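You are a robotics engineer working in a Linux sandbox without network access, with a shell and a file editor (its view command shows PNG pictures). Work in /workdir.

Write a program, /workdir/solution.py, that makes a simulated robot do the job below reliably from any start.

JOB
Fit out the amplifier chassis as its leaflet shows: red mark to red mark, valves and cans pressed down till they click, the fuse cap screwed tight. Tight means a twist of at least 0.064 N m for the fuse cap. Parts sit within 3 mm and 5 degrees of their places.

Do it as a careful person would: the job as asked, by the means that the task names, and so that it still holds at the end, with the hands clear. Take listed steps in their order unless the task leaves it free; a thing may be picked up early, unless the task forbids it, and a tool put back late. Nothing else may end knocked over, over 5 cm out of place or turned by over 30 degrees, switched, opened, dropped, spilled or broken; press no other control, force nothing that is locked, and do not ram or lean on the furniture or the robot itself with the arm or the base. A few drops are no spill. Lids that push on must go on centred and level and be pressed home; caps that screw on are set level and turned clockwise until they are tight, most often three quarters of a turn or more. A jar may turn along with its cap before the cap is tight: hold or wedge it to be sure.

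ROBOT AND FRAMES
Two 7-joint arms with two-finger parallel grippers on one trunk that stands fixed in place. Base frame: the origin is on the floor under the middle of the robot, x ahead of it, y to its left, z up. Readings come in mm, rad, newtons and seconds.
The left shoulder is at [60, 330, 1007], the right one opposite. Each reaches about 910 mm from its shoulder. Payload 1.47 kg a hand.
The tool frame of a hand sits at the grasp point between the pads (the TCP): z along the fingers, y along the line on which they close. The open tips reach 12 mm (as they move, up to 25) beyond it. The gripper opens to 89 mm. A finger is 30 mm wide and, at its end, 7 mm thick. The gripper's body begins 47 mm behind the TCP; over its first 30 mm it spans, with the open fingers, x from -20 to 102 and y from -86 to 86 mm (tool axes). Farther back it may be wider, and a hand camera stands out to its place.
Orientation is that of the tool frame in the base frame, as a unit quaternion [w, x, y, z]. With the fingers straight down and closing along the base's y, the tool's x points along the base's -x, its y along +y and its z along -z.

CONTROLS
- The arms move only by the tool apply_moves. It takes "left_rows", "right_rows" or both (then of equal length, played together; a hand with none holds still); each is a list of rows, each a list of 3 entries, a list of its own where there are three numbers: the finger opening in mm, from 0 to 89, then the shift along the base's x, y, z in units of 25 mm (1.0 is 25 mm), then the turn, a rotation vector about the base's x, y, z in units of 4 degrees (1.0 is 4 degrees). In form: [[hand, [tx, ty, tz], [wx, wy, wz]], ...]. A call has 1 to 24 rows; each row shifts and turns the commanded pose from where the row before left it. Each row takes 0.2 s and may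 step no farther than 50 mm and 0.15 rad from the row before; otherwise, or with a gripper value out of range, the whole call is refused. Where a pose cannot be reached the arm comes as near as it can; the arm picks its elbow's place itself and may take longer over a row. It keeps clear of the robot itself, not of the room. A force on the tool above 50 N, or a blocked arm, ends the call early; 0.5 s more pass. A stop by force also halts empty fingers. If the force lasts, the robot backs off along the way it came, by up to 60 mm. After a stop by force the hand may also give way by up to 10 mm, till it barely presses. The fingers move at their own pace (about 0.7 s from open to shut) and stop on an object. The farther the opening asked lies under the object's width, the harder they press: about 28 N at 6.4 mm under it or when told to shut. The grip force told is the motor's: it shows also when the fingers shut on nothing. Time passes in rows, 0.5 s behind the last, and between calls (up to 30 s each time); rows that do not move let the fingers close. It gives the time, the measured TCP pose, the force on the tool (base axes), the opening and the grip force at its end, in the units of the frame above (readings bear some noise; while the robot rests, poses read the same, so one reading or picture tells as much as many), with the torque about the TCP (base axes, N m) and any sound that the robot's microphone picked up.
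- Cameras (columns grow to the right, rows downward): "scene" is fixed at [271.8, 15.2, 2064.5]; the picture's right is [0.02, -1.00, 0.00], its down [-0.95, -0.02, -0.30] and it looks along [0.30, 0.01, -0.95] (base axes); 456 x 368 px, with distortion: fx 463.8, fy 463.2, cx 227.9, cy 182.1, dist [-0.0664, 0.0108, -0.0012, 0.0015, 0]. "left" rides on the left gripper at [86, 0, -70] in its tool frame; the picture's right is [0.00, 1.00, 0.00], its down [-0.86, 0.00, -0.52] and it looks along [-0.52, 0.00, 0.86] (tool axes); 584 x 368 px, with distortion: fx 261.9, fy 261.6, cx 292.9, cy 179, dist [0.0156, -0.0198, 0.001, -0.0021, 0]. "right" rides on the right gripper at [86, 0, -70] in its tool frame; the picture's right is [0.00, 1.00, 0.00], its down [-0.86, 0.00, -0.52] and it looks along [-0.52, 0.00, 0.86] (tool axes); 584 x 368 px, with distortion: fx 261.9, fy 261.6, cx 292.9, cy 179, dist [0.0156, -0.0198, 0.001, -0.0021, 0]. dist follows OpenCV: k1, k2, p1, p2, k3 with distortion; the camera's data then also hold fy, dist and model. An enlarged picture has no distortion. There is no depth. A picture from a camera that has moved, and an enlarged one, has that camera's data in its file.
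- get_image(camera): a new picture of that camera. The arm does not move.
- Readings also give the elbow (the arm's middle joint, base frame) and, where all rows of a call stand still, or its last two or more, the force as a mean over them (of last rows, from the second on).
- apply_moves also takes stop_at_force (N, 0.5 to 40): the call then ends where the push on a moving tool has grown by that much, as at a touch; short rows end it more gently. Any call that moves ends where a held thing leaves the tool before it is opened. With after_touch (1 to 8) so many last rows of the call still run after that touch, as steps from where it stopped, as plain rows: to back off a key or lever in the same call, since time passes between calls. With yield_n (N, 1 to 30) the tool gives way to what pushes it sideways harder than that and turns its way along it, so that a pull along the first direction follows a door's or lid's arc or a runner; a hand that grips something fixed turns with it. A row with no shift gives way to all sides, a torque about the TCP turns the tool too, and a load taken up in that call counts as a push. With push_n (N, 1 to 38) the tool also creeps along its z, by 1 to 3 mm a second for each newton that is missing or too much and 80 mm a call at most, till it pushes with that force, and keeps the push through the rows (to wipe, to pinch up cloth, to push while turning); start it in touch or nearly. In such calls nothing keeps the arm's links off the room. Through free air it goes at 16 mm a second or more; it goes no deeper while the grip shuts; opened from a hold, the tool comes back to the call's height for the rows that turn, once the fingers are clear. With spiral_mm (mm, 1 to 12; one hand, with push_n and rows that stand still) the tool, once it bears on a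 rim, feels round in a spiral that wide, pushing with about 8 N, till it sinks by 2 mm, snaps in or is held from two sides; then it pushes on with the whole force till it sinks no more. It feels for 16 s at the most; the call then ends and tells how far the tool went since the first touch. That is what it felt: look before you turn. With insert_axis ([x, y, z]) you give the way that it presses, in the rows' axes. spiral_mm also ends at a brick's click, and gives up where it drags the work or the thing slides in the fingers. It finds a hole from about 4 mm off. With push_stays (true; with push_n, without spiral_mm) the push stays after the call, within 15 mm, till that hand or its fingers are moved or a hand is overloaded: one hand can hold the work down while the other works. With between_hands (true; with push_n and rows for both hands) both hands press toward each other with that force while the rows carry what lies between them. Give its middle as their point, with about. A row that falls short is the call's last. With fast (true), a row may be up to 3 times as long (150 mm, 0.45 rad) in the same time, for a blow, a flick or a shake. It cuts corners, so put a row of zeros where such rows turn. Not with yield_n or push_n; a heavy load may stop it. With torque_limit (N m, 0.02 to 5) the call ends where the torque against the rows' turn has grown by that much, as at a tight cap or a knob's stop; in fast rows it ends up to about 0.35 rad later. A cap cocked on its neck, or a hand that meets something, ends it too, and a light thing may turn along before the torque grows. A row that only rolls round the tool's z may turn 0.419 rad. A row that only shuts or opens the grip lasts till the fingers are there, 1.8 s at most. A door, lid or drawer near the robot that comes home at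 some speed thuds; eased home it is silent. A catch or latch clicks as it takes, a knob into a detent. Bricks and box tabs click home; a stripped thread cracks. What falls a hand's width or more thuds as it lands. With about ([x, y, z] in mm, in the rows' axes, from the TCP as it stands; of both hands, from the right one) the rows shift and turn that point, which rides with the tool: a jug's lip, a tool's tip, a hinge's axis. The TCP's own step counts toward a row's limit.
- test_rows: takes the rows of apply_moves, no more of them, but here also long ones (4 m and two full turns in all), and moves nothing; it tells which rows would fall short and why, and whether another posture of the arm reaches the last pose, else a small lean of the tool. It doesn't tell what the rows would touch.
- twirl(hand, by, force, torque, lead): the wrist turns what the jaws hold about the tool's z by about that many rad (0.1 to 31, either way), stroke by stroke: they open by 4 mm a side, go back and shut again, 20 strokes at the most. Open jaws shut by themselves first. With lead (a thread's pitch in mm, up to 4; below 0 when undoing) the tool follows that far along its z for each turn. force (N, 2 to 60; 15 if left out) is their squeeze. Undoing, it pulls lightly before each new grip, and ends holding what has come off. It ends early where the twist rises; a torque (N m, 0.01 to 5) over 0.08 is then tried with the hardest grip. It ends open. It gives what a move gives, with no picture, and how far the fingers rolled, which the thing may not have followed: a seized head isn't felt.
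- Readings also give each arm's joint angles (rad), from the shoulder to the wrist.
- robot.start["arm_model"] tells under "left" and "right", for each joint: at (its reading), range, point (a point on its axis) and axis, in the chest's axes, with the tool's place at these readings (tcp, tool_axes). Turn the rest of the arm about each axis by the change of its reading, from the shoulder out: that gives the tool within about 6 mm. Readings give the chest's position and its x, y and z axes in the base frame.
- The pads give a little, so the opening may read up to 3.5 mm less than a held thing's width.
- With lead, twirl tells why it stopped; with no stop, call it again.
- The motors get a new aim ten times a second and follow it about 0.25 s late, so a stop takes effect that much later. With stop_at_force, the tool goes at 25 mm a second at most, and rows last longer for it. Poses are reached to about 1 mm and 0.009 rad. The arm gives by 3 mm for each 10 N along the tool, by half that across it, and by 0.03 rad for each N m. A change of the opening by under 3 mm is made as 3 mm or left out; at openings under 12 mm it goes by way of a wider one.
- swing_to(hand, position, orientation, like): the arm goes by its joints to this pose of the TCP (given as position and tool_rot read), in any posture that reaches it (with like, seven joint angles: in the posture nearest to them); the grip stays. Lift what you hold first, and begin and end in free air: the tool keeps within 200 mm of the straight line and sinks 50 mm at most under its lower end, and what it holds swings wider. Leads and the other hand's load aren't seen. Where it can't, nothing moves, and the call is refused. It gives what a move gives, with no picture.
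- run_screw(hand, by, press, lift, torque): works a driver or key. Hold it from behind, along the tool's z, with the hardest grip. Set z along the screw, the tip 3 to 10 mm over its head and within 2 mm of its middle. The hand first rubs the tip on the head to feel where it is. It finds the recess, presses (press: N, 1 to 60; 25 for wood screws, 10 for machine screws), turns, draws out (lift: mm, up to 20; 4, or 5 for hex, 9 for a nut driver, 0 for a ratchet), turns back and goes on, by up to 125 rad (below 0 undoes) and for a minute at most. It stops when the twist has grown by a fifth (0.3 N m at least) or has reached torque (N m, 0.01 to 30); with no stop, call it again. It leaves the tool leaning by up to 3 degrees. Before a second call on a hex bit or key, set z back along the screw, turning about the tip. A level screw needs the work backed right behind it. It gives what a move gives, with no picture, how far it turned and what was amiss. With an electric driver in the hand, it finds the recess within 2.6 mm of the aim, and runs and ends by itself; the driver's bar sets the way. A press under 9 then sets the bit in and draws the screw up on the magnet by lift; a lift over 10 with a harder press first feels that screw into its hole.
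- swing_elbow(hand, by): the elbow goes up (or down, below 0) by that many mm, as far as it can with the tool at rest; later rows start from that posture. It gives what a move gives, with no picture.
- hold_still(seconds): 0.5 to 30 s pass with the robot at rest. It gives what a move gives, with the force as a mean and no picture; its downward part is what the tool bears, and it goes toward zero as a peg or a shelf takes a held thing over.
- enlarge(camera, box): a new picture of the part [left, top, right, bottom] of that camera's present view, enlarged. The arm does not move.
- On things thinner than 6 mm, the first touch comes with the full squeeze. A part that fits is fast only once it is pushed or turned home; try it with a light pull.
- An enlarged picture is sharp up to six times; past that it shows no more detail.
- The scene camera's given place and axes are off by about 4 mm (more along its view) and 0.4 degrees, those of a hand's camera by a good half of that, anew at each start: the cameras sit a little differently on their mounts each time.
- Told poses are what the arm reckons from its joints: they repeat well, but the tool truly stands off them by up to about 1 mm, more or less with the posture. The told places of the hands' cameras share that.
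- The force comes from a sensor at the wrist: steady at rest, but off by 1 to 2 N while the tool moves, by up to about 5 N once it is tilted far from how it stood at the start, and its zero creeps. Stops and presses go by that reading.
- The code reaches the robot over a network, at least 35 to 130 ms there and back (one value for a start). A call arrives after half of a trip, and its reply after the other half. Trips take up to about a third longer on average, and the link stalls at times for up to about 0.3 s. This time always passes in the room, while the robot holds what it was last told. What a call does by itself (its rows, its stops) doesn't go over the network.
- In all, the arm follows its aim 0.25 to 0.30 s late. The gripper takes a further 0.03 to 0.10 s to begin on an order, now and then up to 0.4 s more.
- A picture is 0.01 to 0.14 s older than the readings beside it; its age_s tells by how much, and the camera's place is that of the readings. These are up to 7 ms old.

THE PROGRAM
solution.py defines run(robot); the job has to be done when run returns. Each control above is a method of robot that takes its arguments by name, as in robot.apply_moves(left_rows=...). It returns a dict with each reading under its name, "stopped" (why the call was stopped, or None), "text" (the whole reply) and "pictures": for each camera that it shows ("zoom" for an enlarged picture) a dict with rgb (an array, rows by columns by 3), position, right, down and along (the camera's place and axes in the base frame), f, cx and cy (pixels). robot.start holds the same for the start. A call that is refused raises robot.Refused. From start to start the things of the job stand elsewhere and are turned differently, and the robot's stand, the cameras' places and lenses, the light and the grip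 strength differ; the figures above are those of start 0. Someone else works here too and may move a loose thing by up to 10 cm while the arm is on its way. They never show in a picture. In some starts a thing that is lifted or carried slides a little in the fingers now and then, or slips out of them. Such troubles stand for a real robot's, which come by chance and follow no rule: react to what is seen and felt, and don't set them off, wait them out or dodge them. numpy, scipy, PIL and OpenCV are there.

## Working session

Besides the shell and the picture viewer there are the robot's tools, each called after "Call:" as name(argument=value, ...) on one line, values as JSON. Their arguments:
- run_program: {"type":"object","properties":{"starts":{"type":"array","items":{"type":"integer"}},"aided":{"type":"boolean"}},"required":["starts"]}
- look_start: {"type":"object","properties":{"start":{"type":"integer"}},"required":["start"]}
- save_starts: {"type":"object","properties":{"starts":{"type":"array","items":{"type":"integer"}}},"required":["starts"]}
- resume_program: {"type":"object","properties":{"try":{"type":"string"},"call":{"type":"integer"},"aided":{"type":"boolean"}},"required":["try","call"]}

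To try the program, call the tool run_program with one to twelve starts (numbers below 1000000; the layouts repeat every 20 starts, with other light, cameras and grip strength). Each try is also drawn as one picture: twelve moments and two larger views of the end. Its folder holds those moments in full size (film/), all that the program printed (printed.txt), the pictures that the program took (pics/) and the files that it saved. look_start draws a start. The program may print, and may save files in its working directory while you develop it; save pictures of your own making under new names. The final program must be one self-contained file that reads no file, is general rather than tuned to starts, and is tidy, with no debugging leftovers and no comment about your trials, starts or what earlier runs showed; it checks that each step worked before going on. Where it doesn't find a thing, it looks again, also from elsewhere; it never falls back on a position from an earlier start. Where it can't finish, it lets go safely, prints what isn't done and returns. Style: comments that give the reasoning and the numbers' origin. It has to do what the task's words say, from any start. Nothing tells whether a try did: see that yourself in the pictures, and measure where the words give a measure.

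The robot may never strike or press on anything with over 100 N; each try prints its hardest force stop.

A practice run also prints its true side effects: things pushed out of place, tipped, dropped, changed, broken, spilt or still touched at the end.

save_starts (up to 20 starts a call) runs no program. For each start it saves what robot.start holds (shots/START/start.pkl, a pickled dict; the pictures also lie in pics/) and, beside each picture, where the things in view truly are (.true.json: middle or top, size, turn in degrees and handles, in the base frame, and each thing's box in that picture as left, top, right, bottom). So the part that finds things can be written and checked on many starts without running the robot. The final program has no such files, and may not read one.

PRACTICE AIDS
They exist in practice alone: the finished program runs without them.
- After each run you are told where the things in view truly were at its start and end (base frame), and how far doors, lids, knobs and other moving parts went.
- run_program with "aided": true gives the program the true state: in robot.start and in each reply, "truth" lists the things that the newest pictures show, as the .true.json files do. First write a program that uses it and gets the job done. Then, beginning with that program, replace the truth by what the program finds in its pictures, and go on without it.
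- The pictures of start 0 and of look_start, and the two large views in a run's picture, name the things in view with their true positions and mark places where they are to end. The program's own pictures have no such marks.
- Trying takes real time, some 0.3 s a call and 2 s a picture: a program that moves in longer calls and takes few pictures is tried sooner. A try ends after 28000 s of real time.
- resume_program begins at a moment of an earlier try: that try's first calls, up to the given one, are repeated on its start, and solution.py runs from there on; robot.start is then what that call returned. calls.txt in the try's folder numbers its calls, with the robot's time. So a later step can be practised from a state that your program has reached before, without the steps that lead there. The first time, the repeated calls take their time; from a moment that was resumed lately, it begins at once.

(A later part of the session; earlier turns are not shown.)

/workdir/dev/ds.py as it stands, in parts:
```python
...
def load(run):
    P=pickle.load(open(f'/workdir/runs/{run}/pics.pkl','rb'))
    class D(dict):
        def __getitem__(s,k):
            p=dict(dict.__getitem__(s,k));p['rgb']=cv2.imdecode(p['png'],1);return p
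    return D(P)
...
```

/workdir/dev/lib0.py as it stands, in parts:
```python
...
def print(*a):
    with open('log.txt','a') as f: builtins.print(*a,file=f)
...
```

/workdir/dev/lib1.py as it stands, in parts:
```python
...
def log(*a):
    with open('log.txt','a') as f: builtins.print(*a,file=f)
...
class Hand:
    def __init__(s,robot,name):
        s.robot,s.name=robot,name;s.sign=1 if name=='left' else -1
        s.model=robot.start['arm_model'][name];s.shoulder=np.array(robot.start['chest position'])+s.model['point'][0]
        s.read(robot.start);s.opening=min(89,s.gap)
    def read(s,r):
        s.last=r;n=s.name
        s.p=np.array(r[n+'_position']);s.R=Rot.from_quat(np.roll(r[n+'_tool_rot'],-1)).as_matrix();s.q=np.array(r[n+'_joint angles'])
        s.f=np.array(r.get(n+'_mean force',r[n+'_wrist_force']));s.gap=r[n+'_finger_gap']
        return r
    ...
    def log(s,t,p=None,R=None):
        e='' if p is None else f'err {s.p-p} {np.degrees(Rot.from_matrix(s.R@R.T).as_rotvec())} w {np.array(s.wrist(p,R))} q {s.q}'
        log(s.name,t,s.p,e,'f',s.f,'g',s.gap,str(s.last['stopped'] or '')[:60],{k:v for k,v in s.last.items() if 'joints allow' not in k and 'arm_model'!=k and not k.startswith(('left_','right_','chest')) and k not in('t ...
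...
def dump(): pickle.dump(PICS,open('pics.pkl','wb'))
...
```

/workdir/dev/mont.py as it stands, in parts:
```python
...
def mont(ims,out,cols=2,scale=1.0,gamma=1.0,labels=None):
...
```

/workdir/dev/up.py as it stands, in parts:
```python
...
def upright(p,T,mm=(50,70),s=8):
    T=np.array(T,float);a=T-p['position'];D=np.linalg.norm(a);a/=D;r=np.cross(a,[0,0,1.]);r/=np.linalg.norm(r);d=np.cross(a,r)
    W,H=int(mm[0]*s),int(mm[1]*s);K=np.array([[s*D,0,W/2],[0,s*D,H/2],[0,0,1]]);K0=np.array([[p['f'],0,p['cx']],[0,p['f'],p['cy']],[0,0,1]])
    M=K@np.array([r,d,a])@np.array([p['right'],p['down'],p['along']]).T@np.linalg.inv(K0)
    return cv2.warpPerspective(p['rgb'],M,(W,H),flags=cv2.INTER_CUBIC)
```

View /workdir/pics/m.png

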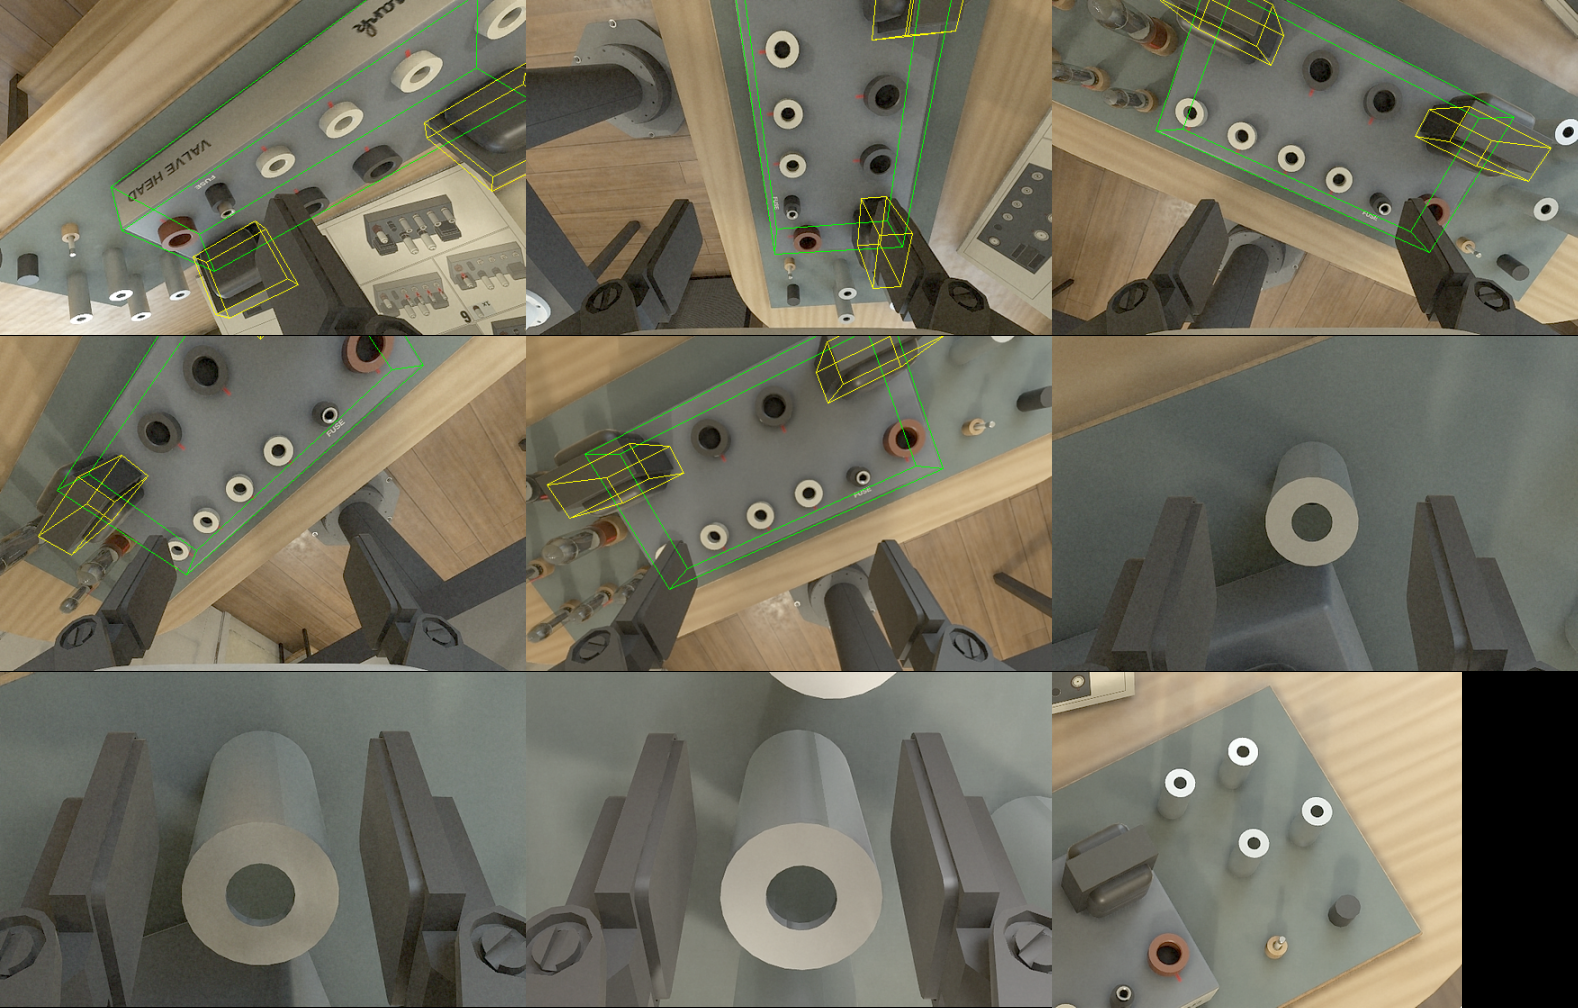

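```bash
cd /workdir/dev; cat > vis.py <<'E'
import cv2
import numpy as np
from scipy.optimize import least_squares
from scipy.spatial.transform import Rotation
UP=np.array([0,0,1.])
def unit(v): return v/np.linalg.norm(v,axis=-1,keepdims=True)
def heading(az):
    az=np.radians(az);return np.stack([np.cos(az),np.sin(az),0*az],-1)
def azimuth(v): return np.degrees(np.arctan2(v[...,1],v[...,0]))
def turn(v): return Rotation.from_rotvec(v).as_matrix()
def wrap(a): return (a+180)%360-180

ANY,LIGHT,DARK,RED=(0,0,0),(.58,.58,.58),(-.58,-.58,-.58),(1.2,-1.2,0)
def rim(radius,z,contrast=ANY,span=75,middle=0,line=False):
    a=middle+np.linspace(-span,span,max(4,round(span/7.5)),endpoint=span<180)
    return rows(radius*heading(a)+z*UP,heading(a+90),contrast,line)
def flanks(radius,low,high,contrast=ANY,line=False):
    n=int(np.clip((high-low)/2.5,3,10));side=np.repeat([1,-1],n)[:,None]
    z=np.tile(np.linspace(low,high,n+2)[1:-1],2)[:,None]
    return rows(side*[0,radius,0]+z*UP,side*UP,contrast,line)
def stripe(radius,low,high,half=1.3):
    sides=flanks(half,low,high,RED);y=np.array([-.6,0,.6]*2)*half;end=np.repeat([1,-1],3)[:,None]
    ends=rows(np.column_stack([0*y,y,np.repeat([low,high],3)]),end*[0,1,0],RED,False)
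    out=np.vstack([sides,ends]);out[:,0]=radius;return out
def rows(points,tangents,contrast,line):
    return np.column_stack([points,tangents,np.tile([*contrast,line],(len(points),1))])
def shape(*parts): return np.vstack(parts).astype(np.float32)

class View:
    def __init__(self,picture,mount=np.zeros(6)):
        self.told_eye=np.array(picture['position']);self.told_axes=np.column_stack([picture[k] for k in('right','down','along')])
        self.f,self.centre=picture['f'],np.array([picture['cx'],picture['cy']])
        self.tone=np.log(picture['rgb'].astype(np.float32)+12);self.size=np.array(self.tone.shape[1::-1]);self.blurred={}
        self.set_mount(mount)
    def set_mount(self,mount):
        self.eye=self.told_eye+self.told_axes@mount[:3];self.axes=self.told_axes@turn(mount[3:])
    def pixels(self,points):
        d=(points-self.eye)@self.axes;return d[...,:2]/d[...,2:]*self.f+self.centre
    def shows(self,points,margin=0):
        uv=self.pixels(points);return np.all((uv>margin)&(uv<self.size-1-margin),axis=-1)
    def match(self,shape,feet,axes,blur,marks=None,each=False):
        """Mean edge strength, 0..1, for each pose"""
        axes=np.broadcast_to(axes,feet.shape);front=self.eye-feet if marks is None else np.broadcast_to(marks,feet.shape)
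        side=unit(np.cross(axes,front));frames=(np.stack([np.cross(side,axes),side,axes],1)@self.axes).astype(np.float32)
        at=((feet-self.eye)@self.axes).astype(np.float32)[:,None];P=shape[:,:3]@frames+at;T=shape[:,3:6]@frames
        xy=P[...,:2]/P[...,2:];t=T[...,:2]-xy*T[...,2:];t/=np.hypot(t[...,:1],t[...,1:])+1e-6
        sigma=2**(round(2*np.log2(max(.8,blur*self.f/at[...,2].mean())))/2)
        if sigma not in self.blurred:self.blurred[sigma]=cv2.GaussianBlur(self.tone,(0,0),sigma)
        uv=xy*np.float32(self.f)+self.centre.astype(np.float32);out=t[...,::-1]*np.float32([-1,1])*np.float32(sigma*(1.2+.8*shape[:,9:]))
        inner,mid,outer=(cv2.remap(self.blurred[sigma],uv+k*out,None,cv2.INTER_LINEAR,borderMode=cv2.BORDER_REPLICATE) for k in(-1,0,1))
        step=np.where(shape[:,9:]>0,2*mid-inner-outer,inner-outer)
        d=np.where(shape[:,6:9].any(1),np.einsum('nmc,mc->nm',step,shape[:,6:9]).clip(0),np.sqrt(np.einsum('nmc,nmc->nm',step,step)))
        d=d/(d+.2)
        return d if each else d.mean(1)

def search(score,spread,coarse,fine=.2,first=1500,rounds=12):
    rng=np.random.default_rng(0);spread=np.array(spread,float)
    x=rng.normal(size=(first,len(spread)))*spread;x[0]=0
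    for k,blur in enumerate(np.maximum(fine,coarse*.72**np.arange(rounds))):
        s=score(x,blur);order=np.argsort(-s)[:max(12,60-6*k)];best=x[order]
        a,b,c=best[rng.integers(len(best),size=(3,60*len(spread)))]
        x=np.vstack([best,a+.6*(b-c)+rng.normal(size=a.shape)*spread*.1*.65**k])
    return best[0],s[order[0]]

def socket(r,bore,h,c=ANY): return shape(rim(r,0,ANY,60),rim(r,0,c,90,180),rim(bore,0,DARK if c is LIGHT else ANY,180),flanks(r,-h,0,c),rim(r,-h,c))
CREAM=socket(13.76,7.0,9,LIGHT);BROWN=socket(17.42,10.8,14,RED);BLACK=socket(17.42,10.8,14,DARK)
HOLDER=shape(rim(6,0,ANY,180),rim(3.9,0,DARK,180),flanks(6,-8,0),rim(9.92,-8),flanks(9.92,-24,-8,DARK),rim(9.92,-24,DARK))
SOCKETS={'s0':(CREAM,(-50,135,9)),'s1':(CREAM,(-50,80,9)),'s2':(CREAM,(-50,25,9)),'s3':(CREAM,(-50,-30,9)),'h':(HOLDER,(-55,-82,24)),'r':(BROWN,(-40,-136,14)),'p0':(BLACK,(40,34,14)),'p1':(BLACK,(40,-34,14))}
def place(ch,local): return ch[:3]+np.asarray(local,float)@turn(UP*ch[3]).T
def line_up(view,targets,reach):
    """shift of targets across the line of sight"""
    across=view.axes[:,:2].T
    def score(x,blur): return np.mean([view.match(s,p+x@across,UP,blur) for s,p in targets],0)
    x,q=search(score,[reach/2]*2,max(.5,reach/8),first=int(np.clip(20*reach**2,100,1200)),rounds=10)
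    return x@across,q
def calibrate(views,ch,reach):
    mount=np.zeros(6)
    for reach in(reach,3):
        marks=[]
        for v in views:
            v.set_mount(mount);seen=[k for k in SOCKETS.values() if v.shows(place(ch,k[1]),25)]
            common,_=line_up(v,[(s,place(ch,l)) for s,l in seen],reach)
            for s,l in seen:
                p=place(ch,l)+common;d,q=line_up(v,[(s,p)],2.5 if reach>3 else 1.2)
                if q>.4: marks.append((v,l,v.pixels(p+d),q))
        def res(x):
            for v in views:v.set_mount(x[:6])
            e=[(v.pixels(place(x[6:10],l)+x[10+3*views.index(v):][:3])-uv)*np.linalg.norm(v.eye-ch[:3])/v.f for v,l,uv,q in marks]
            return np.r_[np.ravel(e)/.15,x[:3]/3,x[3:6]/.005,x[10:]/.5]
        r=least_squares(res,np.r_[mount,ch,np.zeros(3*len(views))],loss='soft_l1',x_scale='jac');mount,ch=r.x[:6],r.x[6:10]
    return mount,ch,marks,r
def draw(im,v,s,foot,axis=UP,mark=None,col=(0,255,0)):
    side=unit(np.cross(axis,v.eye-foot if mark is None else mark));F=np.stack([np.cross(side,axis),side,axis])
    return [cv2.circle(im,tuple(np.round(u*8).astype(int)),6,col,-1,cv2.LINE_AA,3) for u in v.pixels(s[:,:3]@F+foot)]
RUNS=['017_start%d'%i for i in(6,9,10,11,12,13,14,15,16,17,18,19)]
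E
cat > t1.py <<'E'
from vis import *;from ds import load;import time,pickle,sys
np.set_printoptions(precision=2,suppress=True,linewidth=190)
CAL={}
for run in RUNS[:int(sys.argv[1])]:
    P=load(run)
    for h in 'lr':
        t=time.time();V=[View(P['cal%s%d'%(h,k)]) for k in range(5)]
        m,ch,marks,r=calibrate(V,np.array([684,-22,804,.01]),22);CAL[run,h]=m,ch
        e=r.fun[:2*len(marks)]*.15
        print(run[4:],h,m[:3],np.degrees(m[3:]),ch[:3]-[678,-14,798],'%.2f'%np.degrees(ch[3]),len(marks),'med %.2f max %.2f'%(np.median(abs(e)),abs(e).max()),'pose',abs(r.x[10:]).max().round(2),'%.1fs'%(time.time()-t))
pickle.dump(CAL,open('cal.pkl','wb'))
E
python3 t1.py 12
```

```text
start6 l [ 0.69  1.67 -2.6 ] [-0.28 -0.06 -0.27] [-0.45 -0.14 -0.91] -0.07 36 med 0.06 max 0.65 pose 0.39 3.0s
start6 r [-1.35  0.37 -0.4 ] [-0.13 -0.   -0.04] [ 1.01 -0.68 -0.99] 0.10 35 med 0.07 max 1.29 pose 0.58 2.7s
start9 l [ 1.95  3.43 -2.39] [-0.08  0.12 -0.25] [-0.33 -0.27 -0.61] 0.19 36 med 0.07 max 0.74 pose 0.28 2.9s
start9 r [ 1.22  0.48 -2.54] [-0.05  0.58 -0.45] [ 0.16  0.89 -3.74] 0.44 37 med 0.09 max 0.64 pose 0.74 3.1s
start10 l [-0.77 -1.29  0.12] [-0.28  0.2  -0.14] [-0.04  0.46 -0.86] 0.05 36 med 0.07 max 0.75 pose 0.28 2.8s
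start10 r [ 0.01  0.83 -1.3 ] [ 0.13  0.05 -0.6 ] [-0.62 -0.03 -3.38] 0.43 36 med 0.08 max 0.70 pose 0.58 2.6s
start11 l [ 1.72  1.2  -1.1 ] [-0.23  0.26  0.12] [ 0.84 -0.22 -0.34] 0.06 36 med 0.06 max 0.51 pose 0.26 2.6s
start11 r [0.52 0.02 1.46] [-0.09  0.22 -0.08] [-0.2   0.21 -0.27] 0.02 35 med 0.07 max 0.81 pose 0.38 2.6s
start12 l [ 1.67 -1.34  1.47] [ 0.2  -0.29  0.16] [-0.33 -0.88 -0.63] -0.41 36 med 0.08 max 0.77 pose 0.68 2.8s
start12 r [-1.58 -0.45  0.84] [-0.13  0.02 -0.08] [ 0.66 -1.94 -0.38] 0.01 36 med 0.07 max 0.95 pose 0.72 2.6s
start13 l [1.97 0.54 1.74] [0.17 0.15 0.21] [0.83 0.25 0.08] -0.02 36 med 0.07 max 1.52 pose 0.37 2.8s
start13 r [ 0.85  1.89 -0.19] [ 0.08 -0.04  0.26] [-1.34  0.04 -0.79] 0.05 35 med 0.09 max 1.29 pose 0.39 2.7s
start14 l [ 0.83  1.56 -0.62] [-0.01  0.12  0.14] [-0.14 -0.47  0.13] -0.13 34 med 0.07 max 0.77 pose 0.28 2.6s
start14 r [-0.97  1.5  -0.11] [0.   0.11 0.15] [-1.13 -0.72 -0.62] -0.02 35 med 0.08 max 0.64 pose 0.67 2.6s
start15 l [ 1.05 -0.73 -1.9 ] [-0.11  0.11  0.26] [-0.5  -0.05 -0.4 ] -0.03 36 med 0.06 max 0.58 pose 0.2 2.8s
start15 r [ 1.39 -1.74  0.74] [ 0.09  0.23 -0.1 ] [-0.01 -0.04 -1.28] 0.37 36 med 0.06 max 0.37 pose 0.41 2.9s
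start16 l [2.44 0.7  1.42] [-0.2  -0.29 -0.01] [-0.89 -1.52 -0.61] -0.05 36 med 0.11 max 0.84 pose 0.35 2.9s
start16 r [-0.12  1.47  0.26] [0.02 0.1  0.08] [ 0.06  1.4  -1.47] 0.04 35 med 0.08 max 0.58 pose 0.52 2.6s
start17 l [0.67 2.45 6.8 ] [ 0.06  0.12 -0.21] [-0.61 -0.55 -0.11] -0.00 35 med 0.09 max 0.87 pose 0.18 2.6s
start17 r [-0.77  0.75  1.28] [-0.23 -0.13  0.15] [ 1.17 -0.12 -1.  ] -0.03 35 med 0.06 max 0.54 pose 0.21 2.7s
start18 l [1.52 0.39 1.16] [-0.28  0.24 -0.08] [ 0.74  0.09 -0.35] -0.02 35 med 0.07 max 1.73 pose 0.38 2.8s
start18 r [-1.28 -1.56  2.85] [-0.02  0.02 -0.22] [-0.64 -0.63 -0.2 ] 0.09 36 med 0.09 max 0.91 pose 0.31 2.7s
start19 l [2.72 0.89 4.05] [-0.13  0.21  0.01] [ 0.2  -1.15 -1.64] -0.09 35 med 0.10 max 0.84 pose 0.66 2.7s
start19 r [-2.14  2.08 -2.88] [ 0.12 -0.17  0.14] [ 0.45  0.05 -1.06] -0.07 35 med 0.07 max 1.68 pose 0.48 2.8s
```

```bash
cd /workdir/dev; cat > t2.py <<'E'
from vis import *;from ds import load;from up import upright;from mont import mont;import pickle
CAL=pickle.load(open('cal.pkl','rb'));run='017_start15';P=load(run);ims=[]
for n,key,R,mm,s in(('2po_d0','p1',15.8,(50,80),8),('4re_d0','r',14.85,(50,80),8),('6sm_d0','s2',10.5,(33,53),12),('0fu_h0','h',3,(33,53),12)):
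    p=P[n];m,ch=CAL[run,'l' if 'fu' in n else 'r'];v=View(p,m);S=place(ch,SOCKETS[key][1]);d,q=line_up(v,[(SOCKETS[key][0],S)],4);v.eye-=d;print(n,d,q)
    p.update(position=v.eye,right=v.axes[:,0],down=v.axes[:,1],along=v.axes[:,2]);T=S+UP*mm[1]*.35
    im=(255*(upright(p,T,mm,s)/255)**.6).astype(np.uint8)
    a=T-v.eye;D=np.linalg.norm(a);a/=D;r=unit(np.cross(a,UP));dn=np.cross(a,r);pr=lambda X:((X-v.eye)@np.array([r,dn]).T/((X-v.eye)@a)*s*D+np.array(mm)*s/2)
    e=unit((v.eye-S)*[1,1,0])
    for z in range(-10,70,2):
        u=pr(S+e*R+UP*z).astype(int);cv2.line(im,(u[0]+25,u[1]),(u[0]+(40 if z%10==0 else 30),u[1]),(0,255,0),1)
        if z%10==0:cv2.putText(im,str(z),(u[0]+42,u[1]+4),0,.4,(0,255,0))
    for z in(0,20,40):
        for y in range(-18,19,2):
            u=pr(S+r*y+UP*z).astype(int);cv2.circle(im,tuple(u),1+(y%10==0),(0,255,255),-1)
    ims.append(im)
mont(ims,'../pics/m.png',4)
E
python3 t2.py
```

```text
2po_d0 [0.4814988  0.01351645 0.40581085] 0.38705164
4re_d0 [0.45187762 0.56975251 0.00474725] 0.2911812
6sm_d0 [0.53955326 0.50270217 0.28565807] 0.48294717
0fu_h0 [0.02221723 0.38341423 0.1485683 ] 0.6163566
```

View /workdir/pics/m.png

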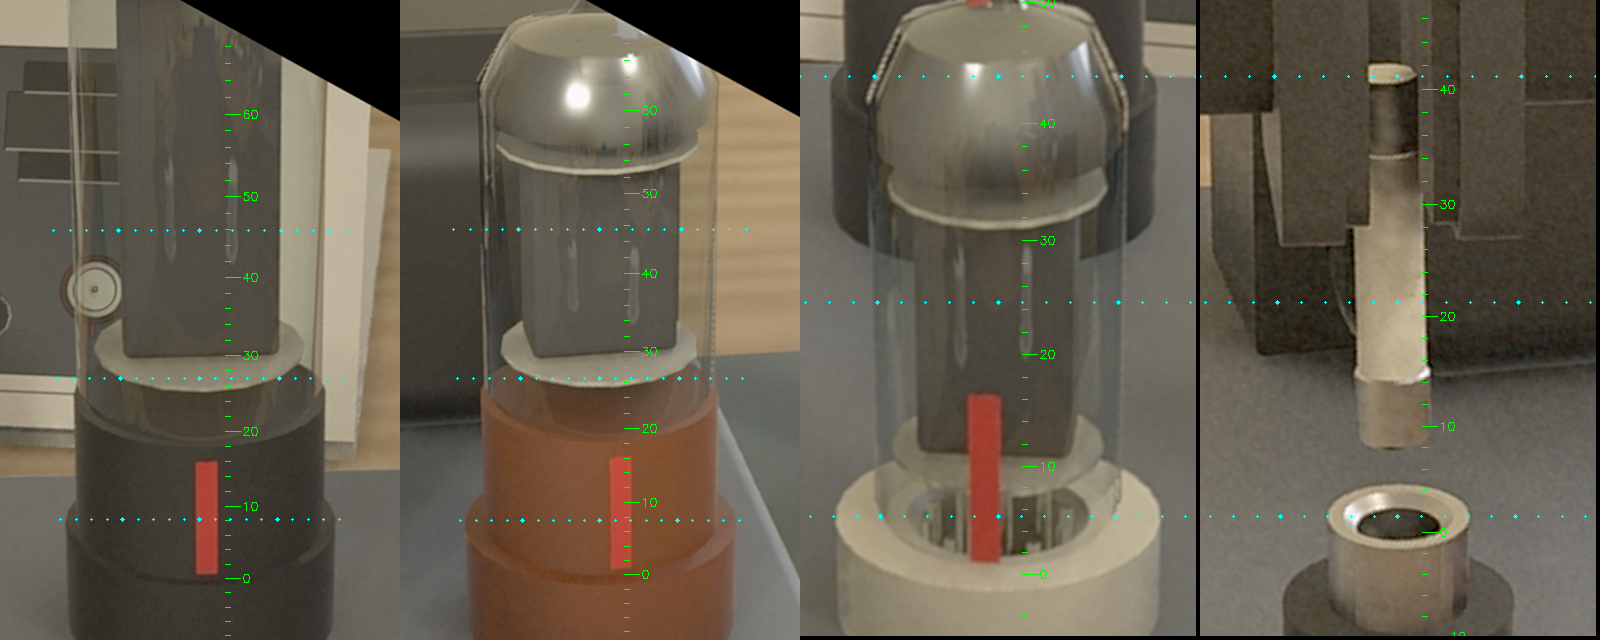

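```bash
cd /workdir/dev; cat > shapes.py <<'E'
from vis import *
D=dict(
 power=dict(base=(16,0,18),mica=(13.2,24),top=(13.2,73.5),glass=(15.6,20,70),stripe=(16.3,1,16,1.3)),
 rect=dict(base=(15,0,18),mica=(12.4,24),top=(12.4,51.5),glass=(14.6,20,55),stripe=(15.3,1,16,1.3)),
 small=dict(mica=(8.7,6),top=(8.7,30.3),glass=(10.3,1,34),foot=(10.4,0),stripe=(10.8,1,16,1.3)),
 can=dict(body=(13.37,0,53),hole=(5.87,53)),
 cap=dict(body=(11.25,0,26)),
 fuse=dict(end=(3.15,0,6.5),body=(3,7,25),top=(3.15,25.5,32)))
def feats(kind,d):
    if kind in('power','rect'):
        c=DARK if kind=='power' else RED;r,a,b=d['base']
        return dict(base=[rim(r,a),flanks(r,a,b,ANY),rim(r,b)],mica=[rim(*d['mica'],LIGHT,110)],top=[rim(*d['top'],LIGHT,60,line=True)],glass=[flanks(*d['glass'],line=True)[::2]],stripe=[stripe(*d['stripe'])])
    if kind=='small':
        return dict(mica=[rim(*d['mica'],LIGHT,100,line=True)],top=[rim(*d['top'],LIGHT,75,line=True)],glass=[flanks(*d['glass'],line=True)],foot=[rim(*d['foot'])],stripe=[stripe(*d['stripe'])])
    if kind in('can','cap'):
        r,a,b=d['body'];return dict(body=[rim(r,a),flanks(r,a,b),flanks(r,a,a+15),rim(r,b,ANY,180)[::2]])
    r,a,b=d['end'];return dict(end=[rim(r,a,span=60),flanks(r,a,b),rim(r,b,span=45)],body=[flanks(*d['body'],LIGHT)],top=[rim(d['top'][0],d['top'][2],LIGHT,180)[::4]])
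def build(kind,d=None):
    f=feats(kind,d or D[kind]);s=f.pop('stripe',None)
    return shape(*[x for v in f.values() for x in v]),s and shape(*s)
KIND={'fuse':'fuse','fuse cap':'cap','power valve':'power','rectifier valve':'rect','small valve':'small','screening can':'can'}
def fit_pose(views,body,st,foot,axis,mark,side,spread,grip_height):
    fwd=np.cross(side,axis)
    def poses(x):
        ax=unit(axis+x[:,3:4]*fwd+x[:,4:5]*side);m=mark+np.zeros_like(ax);m=m*np.cos(x[:,5:])+np.cross(ax,m)*np.sin(x[:,5:])
        return foot+x[:,:3]@np.array([fwd,side,axis])+(axis-ax)*grip_height,ax,unit(m-ax*np.sum(m*ax,1,keepdims=True))
    def score(x,blur):
        f,a,m=poses(x);s=np.mean([v.match(body,f,a,blur) for v in views],0)
        if st is not None:s=.65*s+.35*np.mean([v.match(st,f,a,blur,m) for v in views],0)
        return s-.002*np.sum((x/spread)**2,1)
    x,q=search(score,spread,1.0,.22,first=4000,rounds=14)
    return [p[0] for p in poses(x[None])],q,x
E
cat > t3.py <<'E'
from shapes import *;from ds import load;import pickle,sys,os,time
from multiprocessing import Pool
np.set_printoptions(precision=1,suppress=True,linewidth=190)
CAL=pickle.load(open('cal.pkl','rb'))
N=dict(zip('0fu 1fu 2po 3po 4re 5sm 6sm 7sm 8sm 9sc 10sc 11sc 12sc'.split(),'h h p1 p0 r s3 s2 s1 s0 s0 s1 s2 s3'.split()))
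MID=dict(fuse=16,cap=13,power=40.5,rect=29.5,small=21,can=26.5);PIN=dict(power=11,rect=11,small=7)
def views(P,run,n,tag):
    m,ch=CAL[run,'l' if n[-2:] in('fu','sc') else 'r'];s,l=SOCKETS[N[n]];S=place(ch,l);V=[];Q=[]
    for k in '01':
        v=View(P[n+tag+k],m);d,q=line_up(v,[(s,S)],4);v.eye=v.eye-d;V.append(v);Q+=[q,np.linalg.norm(d)]
    return V,S,Q
def job(run):
    P=load(run);out=[]
    for n in N:
        if len(sys.argv)>1 and n[-2:] not in sys.argv[1:]:continue
        V,S,Q=views(P,run,n,'_h');p=P[n+'_h0'];k=KIND[p['kind']];h=p['held'];R=p['hR']
        axis=R@h['axis'];foot=p['hp']+R@h['foot']+axis*PIN.get(k,0)+S-p['S'];mark=R@h['mark']
        (f,a,m),q,x=fit_pose(V,*build(k),foot,axis,mark,R[:,1],np.array([2.5,1.2,3,.04,.008,.1]),(p['hp']-foot)@axis-10)
        t=[t for t in P[n+'_hover']['truth'] if t['name']==p['kind']];t=min(t,key=lambda t:np.linalg.norm(t['centre']-p['hp']))
        e=f+a*MID[k]-S-(t['centre']-p['S']);ye=wrap(azimuth(m)+90-t['yaw']) if k in PIN else 0
        out.append((run,n,k,f,a,m,q,e,ye,np.degrees(np.arccos(a[2]))-t['tilt'],np.degrees(x[3:5]),Q))
    return out
if __name__=='__main__':
    t=time.time();cv2.setNumThreads(1);O=sum(Pool(2).map(job,RUNS),[]);pickle.dump(O,open('held.pkl','wb'));print(time.time()-t)
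    for k in D:
        o=[x for x in O if x[2]==k]
        if not o:continue
        E=np.array([[*x[7],x[8],x[9],*x[10]] for x in o]);Q=np.array([[x[6],*x[11]] for x in o])
        print(k,'mean',E.mean(0),'sd',E.std(0),'q min/med',(Q.min(0)*100).round(),(np.median(Q,0)*100).round(),'maxshift',Q[:,[2,4]].max().round(1))
        for x,e in zip(o,E):
            if abs(e[:3]-np.median(E[:,:3],0)).max()>1.3 or abs(e[3])>2 or abs(e[4])>1.8:print('   ',x[0][9:],x[1],e,round(x[6],2),np.array(x[11])*100)
E
OMP_NUM_THREADS=1 python3 t3.py
```

```text
22.69040870666504
power mean [ 0.1  0.4  0.3  0.6  0.2 -0.2 -0.1] sd [0.7 0.4 0.4 0.5 0.6 0.5 0.3] q min/med [56. 57. 42. 55. 37.] [63. 61. 90. 60. 73.] maxshift 1.4
    12 2po [ 1.4  0.3 -0.4 -0.1 -0.   0.1 -0.5] 0.63 [ 61.2 108.2  61.2 100.6]
    15 2po [ 1.3  0.5  0.9  1.4  1.5 -1.7  0.2] 0.56 [60.2 45.9 60.3 37.2]
    17 2po [ 1.5  0.3 -0.2  0.2  1.2 -0.7 -0.1] 0.66 [61.1 89.3 64.7 47.2]
rect mean [ 0.6  0.3  0.1  0.7  0.2 -0.3  0. ] sd [0.5 0.2 0.6 0.4 0.5 0.3 0.1] q min/med [56. 46. 32. 43. 53.] [59. 49. 73. 45. 96.] maxshift 1.4
small mean [-0.1  0.4  0.5  0.9  0.1  1.   0. ] sd [0.6 0.4 0.5 0.7 1.  0.4 0.3] q min/med [49. 48. 54. 51. 31.] [60. 52. 88. 54. 87.] maxshift 1.5
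    9 8sm [-0.1  1.1 -0.1  2.2 -0.2 -0.3 -0.1] 0.49 [ 50.8 135.7  52.8 154.6]
    10 8sm [-0.4  0.1  0.5  3.  -0.5  1.1 -0. ] 0.58 [ 51.7 147.7  53.1 153.7]
    15 7sm [-1.4  0.1  1.6  1.2 -1.   1.2 -0. ] 0.59 [ 52.8  91.8  50.8 102.9]
    16 8sm [ 0.6  0.9 -0.   2.2 -0.9  0.5 -1.1] 0.62 [51.9 65.1 53.4 97.3]
    17 8sm [-0.2 -0.2  1.   0.9  1.8  1.3  0.1] 0.62 [52.4 82.1 53.8 79.9]
can mean [-0.3  0.5  0.2  0.   0.2 -0.3 -0.1] sd [0.6 0.4 0.4 0.  0.5 0.4 0.3] q min/med [47. 51.  5. 42.  9.] [58. 53. 51. 49. 55.] maxshift 1.4
    12 10sc [-0.  -0.  -0.2  0.   2.1 -1.8  0.6] 0.56 [53.  46.1 44.9 31.3]
    13 12sc [-1.9  1.1  0.6  0.   0.4  0.1  0.1] 0.57 [54.2 60.  44.9 67.3]
    18 10sc [-1.7  1.1  0.7  0.  -0.3 -0.  -0.2] 0.55 [54.5 47.  49.2 62.9]
cap mean [ 0.5 -0.3 -0.1  0.  -0.1  0.2 -0.1] sd [1.7 1.6 1.1 0.  0.6 0.9 0.3] q min/med [41. 40. 20. 51. 25.] [48. 49. 54. 59. 46.] maxshift 0.9
    9 1fu [ 1.5 -0.1 -1.1  0.   0.8  1.3 -0.6] 0.53 [49.4 50.5 63.8 25.2]
    11 1fu [ 1.3 -0.3  0.6  0.  -1.   0.9  0.1] 0.62 [50.4 32.3 59.6 26.1]
    12 1fu [ 5.  -4.7 -3.1  0.  -0.1  2.1 -0.1] 0.48 [48.9 93.3 52.3 54. ]
    14 1fu [-1.7  2.1  0.9  0.   0.4 -0.8 -0. ] 0.41 [41.8 79.4 58.3 72.1]
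    16 1fu [ 2.1 -1.5 -0.5  0.   0.1  0.5 -0.4] 0.54 [51.7 53.1 59.4 38.6]
fuse mean [ 0.6 -0.1 -3.   0.   0.2  0.5 -0.3] sd [1.  0.4 3.6 0.  1.7 2.1 0.3] q min/med [47. 58.  9. 68. 14.] [51. 62. 65. 72. 50.] maxshift 1.1
    6 0fu [ 3.2 -0.7 -8.2  0.  -2.7 -2.3  0.3] 0.51 [61.7 76.5 73.4 54.4]
    9 0fu [ 0.3  0.4 -9.   0.  -2.4  2.1 -0.4] 0.51 [62.5 70.4 71.7 38.3]
    10 0fu [ 0.8  0.6 -0.3  0.   3.2 -3.9 -0.4] 0.52 [60.3 40.8 67.7 14.2]
    11 0fu [-0.8 -0.2 -5.2  0.   1.2 -0.7  0.2] 0.5 [61.8 34.1 72.2 45. ]
    12 0fu [ 0.   0.1 -6.5  0.   0.2  4.3 -0.4] 0.54 [62.  85.1 72.7 73.8]
    13 0fu [-0.1  0.2  0.4  0.  -2.1  2.9 -0.5] 0.52 [ 62.3  49.9  72.8 109.7]
    17 0fu [ 1.7 -0.7 -6.8  0.   2.   1.6 -0.6] 0.47 [64.9  8.9 72.8 17.5]
```

```bash
cd /workdir/dev; python3 - <<'E'
s=open('t3.py').read()
s=s.replace("""    return V,S,Q""","""    if tag=='_h' and n[-2:]=='fu':
        m2,ch2=CAL[run,'r'];v=View(P[n+'_hover'],m2);v.eye=v.eye+S-place(ch2,l);d,q=line_up(v,[(s,S)],3);v.eye=v.eye-d;V.append(v);Q[2:]=[q,np.linalg.norm(d)]
    return V,S,Q""")
open('t3.py','w').write(s)
s=open('shapes.py').read()
s=s.replace("""    if kind in('can','cap'):""","""    if kind=='cap':
        r,a,b=d['body'];return dict(body=[rim(r,a,DARK),flanks(r,a,a+14),rim(r,b,ANY,180)])
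    if kind=='can':""")
s=s.replace("return dict(end=[rim(r,a,span=60),flanks(r,a,b),rim(r,b,span=45)],body=[flanks(*d['body'],LIGHT)],top=[rim(d['top'][0],d['top'][2],LIGHT,180)[::4]])",
"return dict(end=[rim(r,a),flanks(r,a,b),rim(r,b,LIGHT,45,line=True)],body=[flanks(*d['body'],LIGHT)],top=[rim(d['top'][0],d['top'][2],ANY,180)[::2]])")
open('shapes.py','w').write(s)
E
OMP_NUM_THREADS=1 python3 t3.py fu; cat > t4.py <<'E'
from t3 import *
import copy
O=pickle.load(open('held.pkl','rb'));data={}
for run in RUNS[::2]:
    P=load(run)
    for o in O:
        if o[0]==run and abs(o[7]).max()<2.2:
            V=views(P,run,o[1],'_h')[0]
            for v in V: v.match(CREAM,o[3][None],UP,.22);v.blurred={k:b for k,b in v.blurred.items() if k<1.5}
            data.setdefault(o[2],[]).append((V,*o[3:6]))
for k,L in data.items():
    for g,par in D[k].items():
        if g not in feats(k,D[k]):continue
        new=[]
        for i in range(len(par)):
            sc=[];ds=np.arange(-.8,.81,.1)
            for dd in ds:
                d=copy.deepcopy(D[k]);p=list(par);p[i]+=dd;d[g]=p;s=shape(*feats(k,d)[g])
                sc.append(np.mean([v.match(s,f[None],a,.22,m if g=='stripe' else None) for V,f,a,m in L for v in V]))
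            new.append('%.1f(%.2f,%.2f)'%(par[i]+ds[np.argmax(sc)],max(sc),max(sc)-min(sc)))
        print(k,g,par,*new)
E
OMP_NUM_THREADS=1 python3 t3.py >/dev/null;  python3 t4.py
```

```text
5.998328447341919
cap mean [-0.1  0.2  0.2  0.  -0.2 -0.1 -0. ] sd [0.3 0.3 0.4 0.  0.4 0.2 0.2] q min/med [52. 40. 20. 32.  2.] [53. 49. 54. 39. 43.] maxshift 1.3
fuse mean [-0.1  0.2 -0.1  0.  -0.   0.  -0.4] sd [0.4 0.4 1.7 0.  0.7 0.7 0.4] q min/med [50. 58.  9. 65.  5.] [55. 62. 65. 69. 33.] maxshift 1.5
    12 0fu [-0.8  0.4 -5.8  0.  -0.5  1.  -1. ] 0.56 [62.  85.1 68.8 34.1]
fuse end (3.15, 0, 6.5) 3.0(0.65,0.36) 0.3(0.65,0.08) 6.5(0.65,0.16)
fuse body (3, 7, 25) 3.0(0.55,0.40) 6.2(0.55,0.02) 24.2(0.56,0.03)
fuse top (3.15, 25.5, 32) 2.5(0.42,0.19) 24.7(0.36,0.00) 31.9(0.36,0.06)
cap body (11.25, 0, 26) 11.2(0.54,0.23) -0.0(0.54,0.09) 26.0(0.54,0.13)
power base (16, 0, 18) 16.0(0.70,0.37) -0.1(0.70,0.10) 17.9(0.70,0.08)
power mica (13.2, 24) 13.2(0.55,0.19) 24.1(0.55,0.38)
power top (13.2, 73.5) 13.2(0.08,0.04) 73.5(0.08,0.05)
power glass (15.6, 20, 70) 15.6(0.52,0.27) 20.0(0.52,0.03) 70.0(0.52,0.03)
power stripe (16.3, 1, 16, 1.3) 16.3(0.75,0.06) 0.7(0.75,0.10) 16.3(0.75,0.10) 1.5(0.76,0.34)
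rect base (15, 0, 18) 15.0(0.64,0.24) -0.1(0.64,0.10) 18.0(0.64,0.08)
rect mica (12.4, 24) 12.4(0.51,0.27) 24.1(0.53,0.39)
rect top (12.4, 51.5) 12.5(0.37,0.20) 51.5(0.37,0.33)
rect glass (14.6, 20, 55) 14.6(0.47,0.19) 20.0(0.47,0.01) 55.0(0.47,0.02)
rect stripe (15.3, 1, 16, 1.3) 15.3(0.68,0.05) 0.6(0.69,0.10) 16.2(0.68,0.09) 1.3(0.68,0.30)
small mica (8.7, 6) 8.7(0.54,0.46) 6.0(0.54,0.45)
small top (8.7, 30.3) 8.7(0.55,0.31) 30.3(0.55,0.47)
small glass (10.3, 1, 34) 10.3(0.54,0.18) 1.0(0.54,0.01) 34.0(0.54,0.01)
small foot (10.4, 0) 9.8(0.51,0.27) 0.3(0.44,0.25)
small stripe (10.8, 1, 16, 1.3) 10.8(0.77,0.13) 0.6(0.78,0.12) 16.1(0.77,0.09) 1.4(0.77,0.29)
can body (13.37, 0, 53) 13.4(0.58,0.24) -0.0(0.58,0.10) 53.0(0.58,0.04)
```

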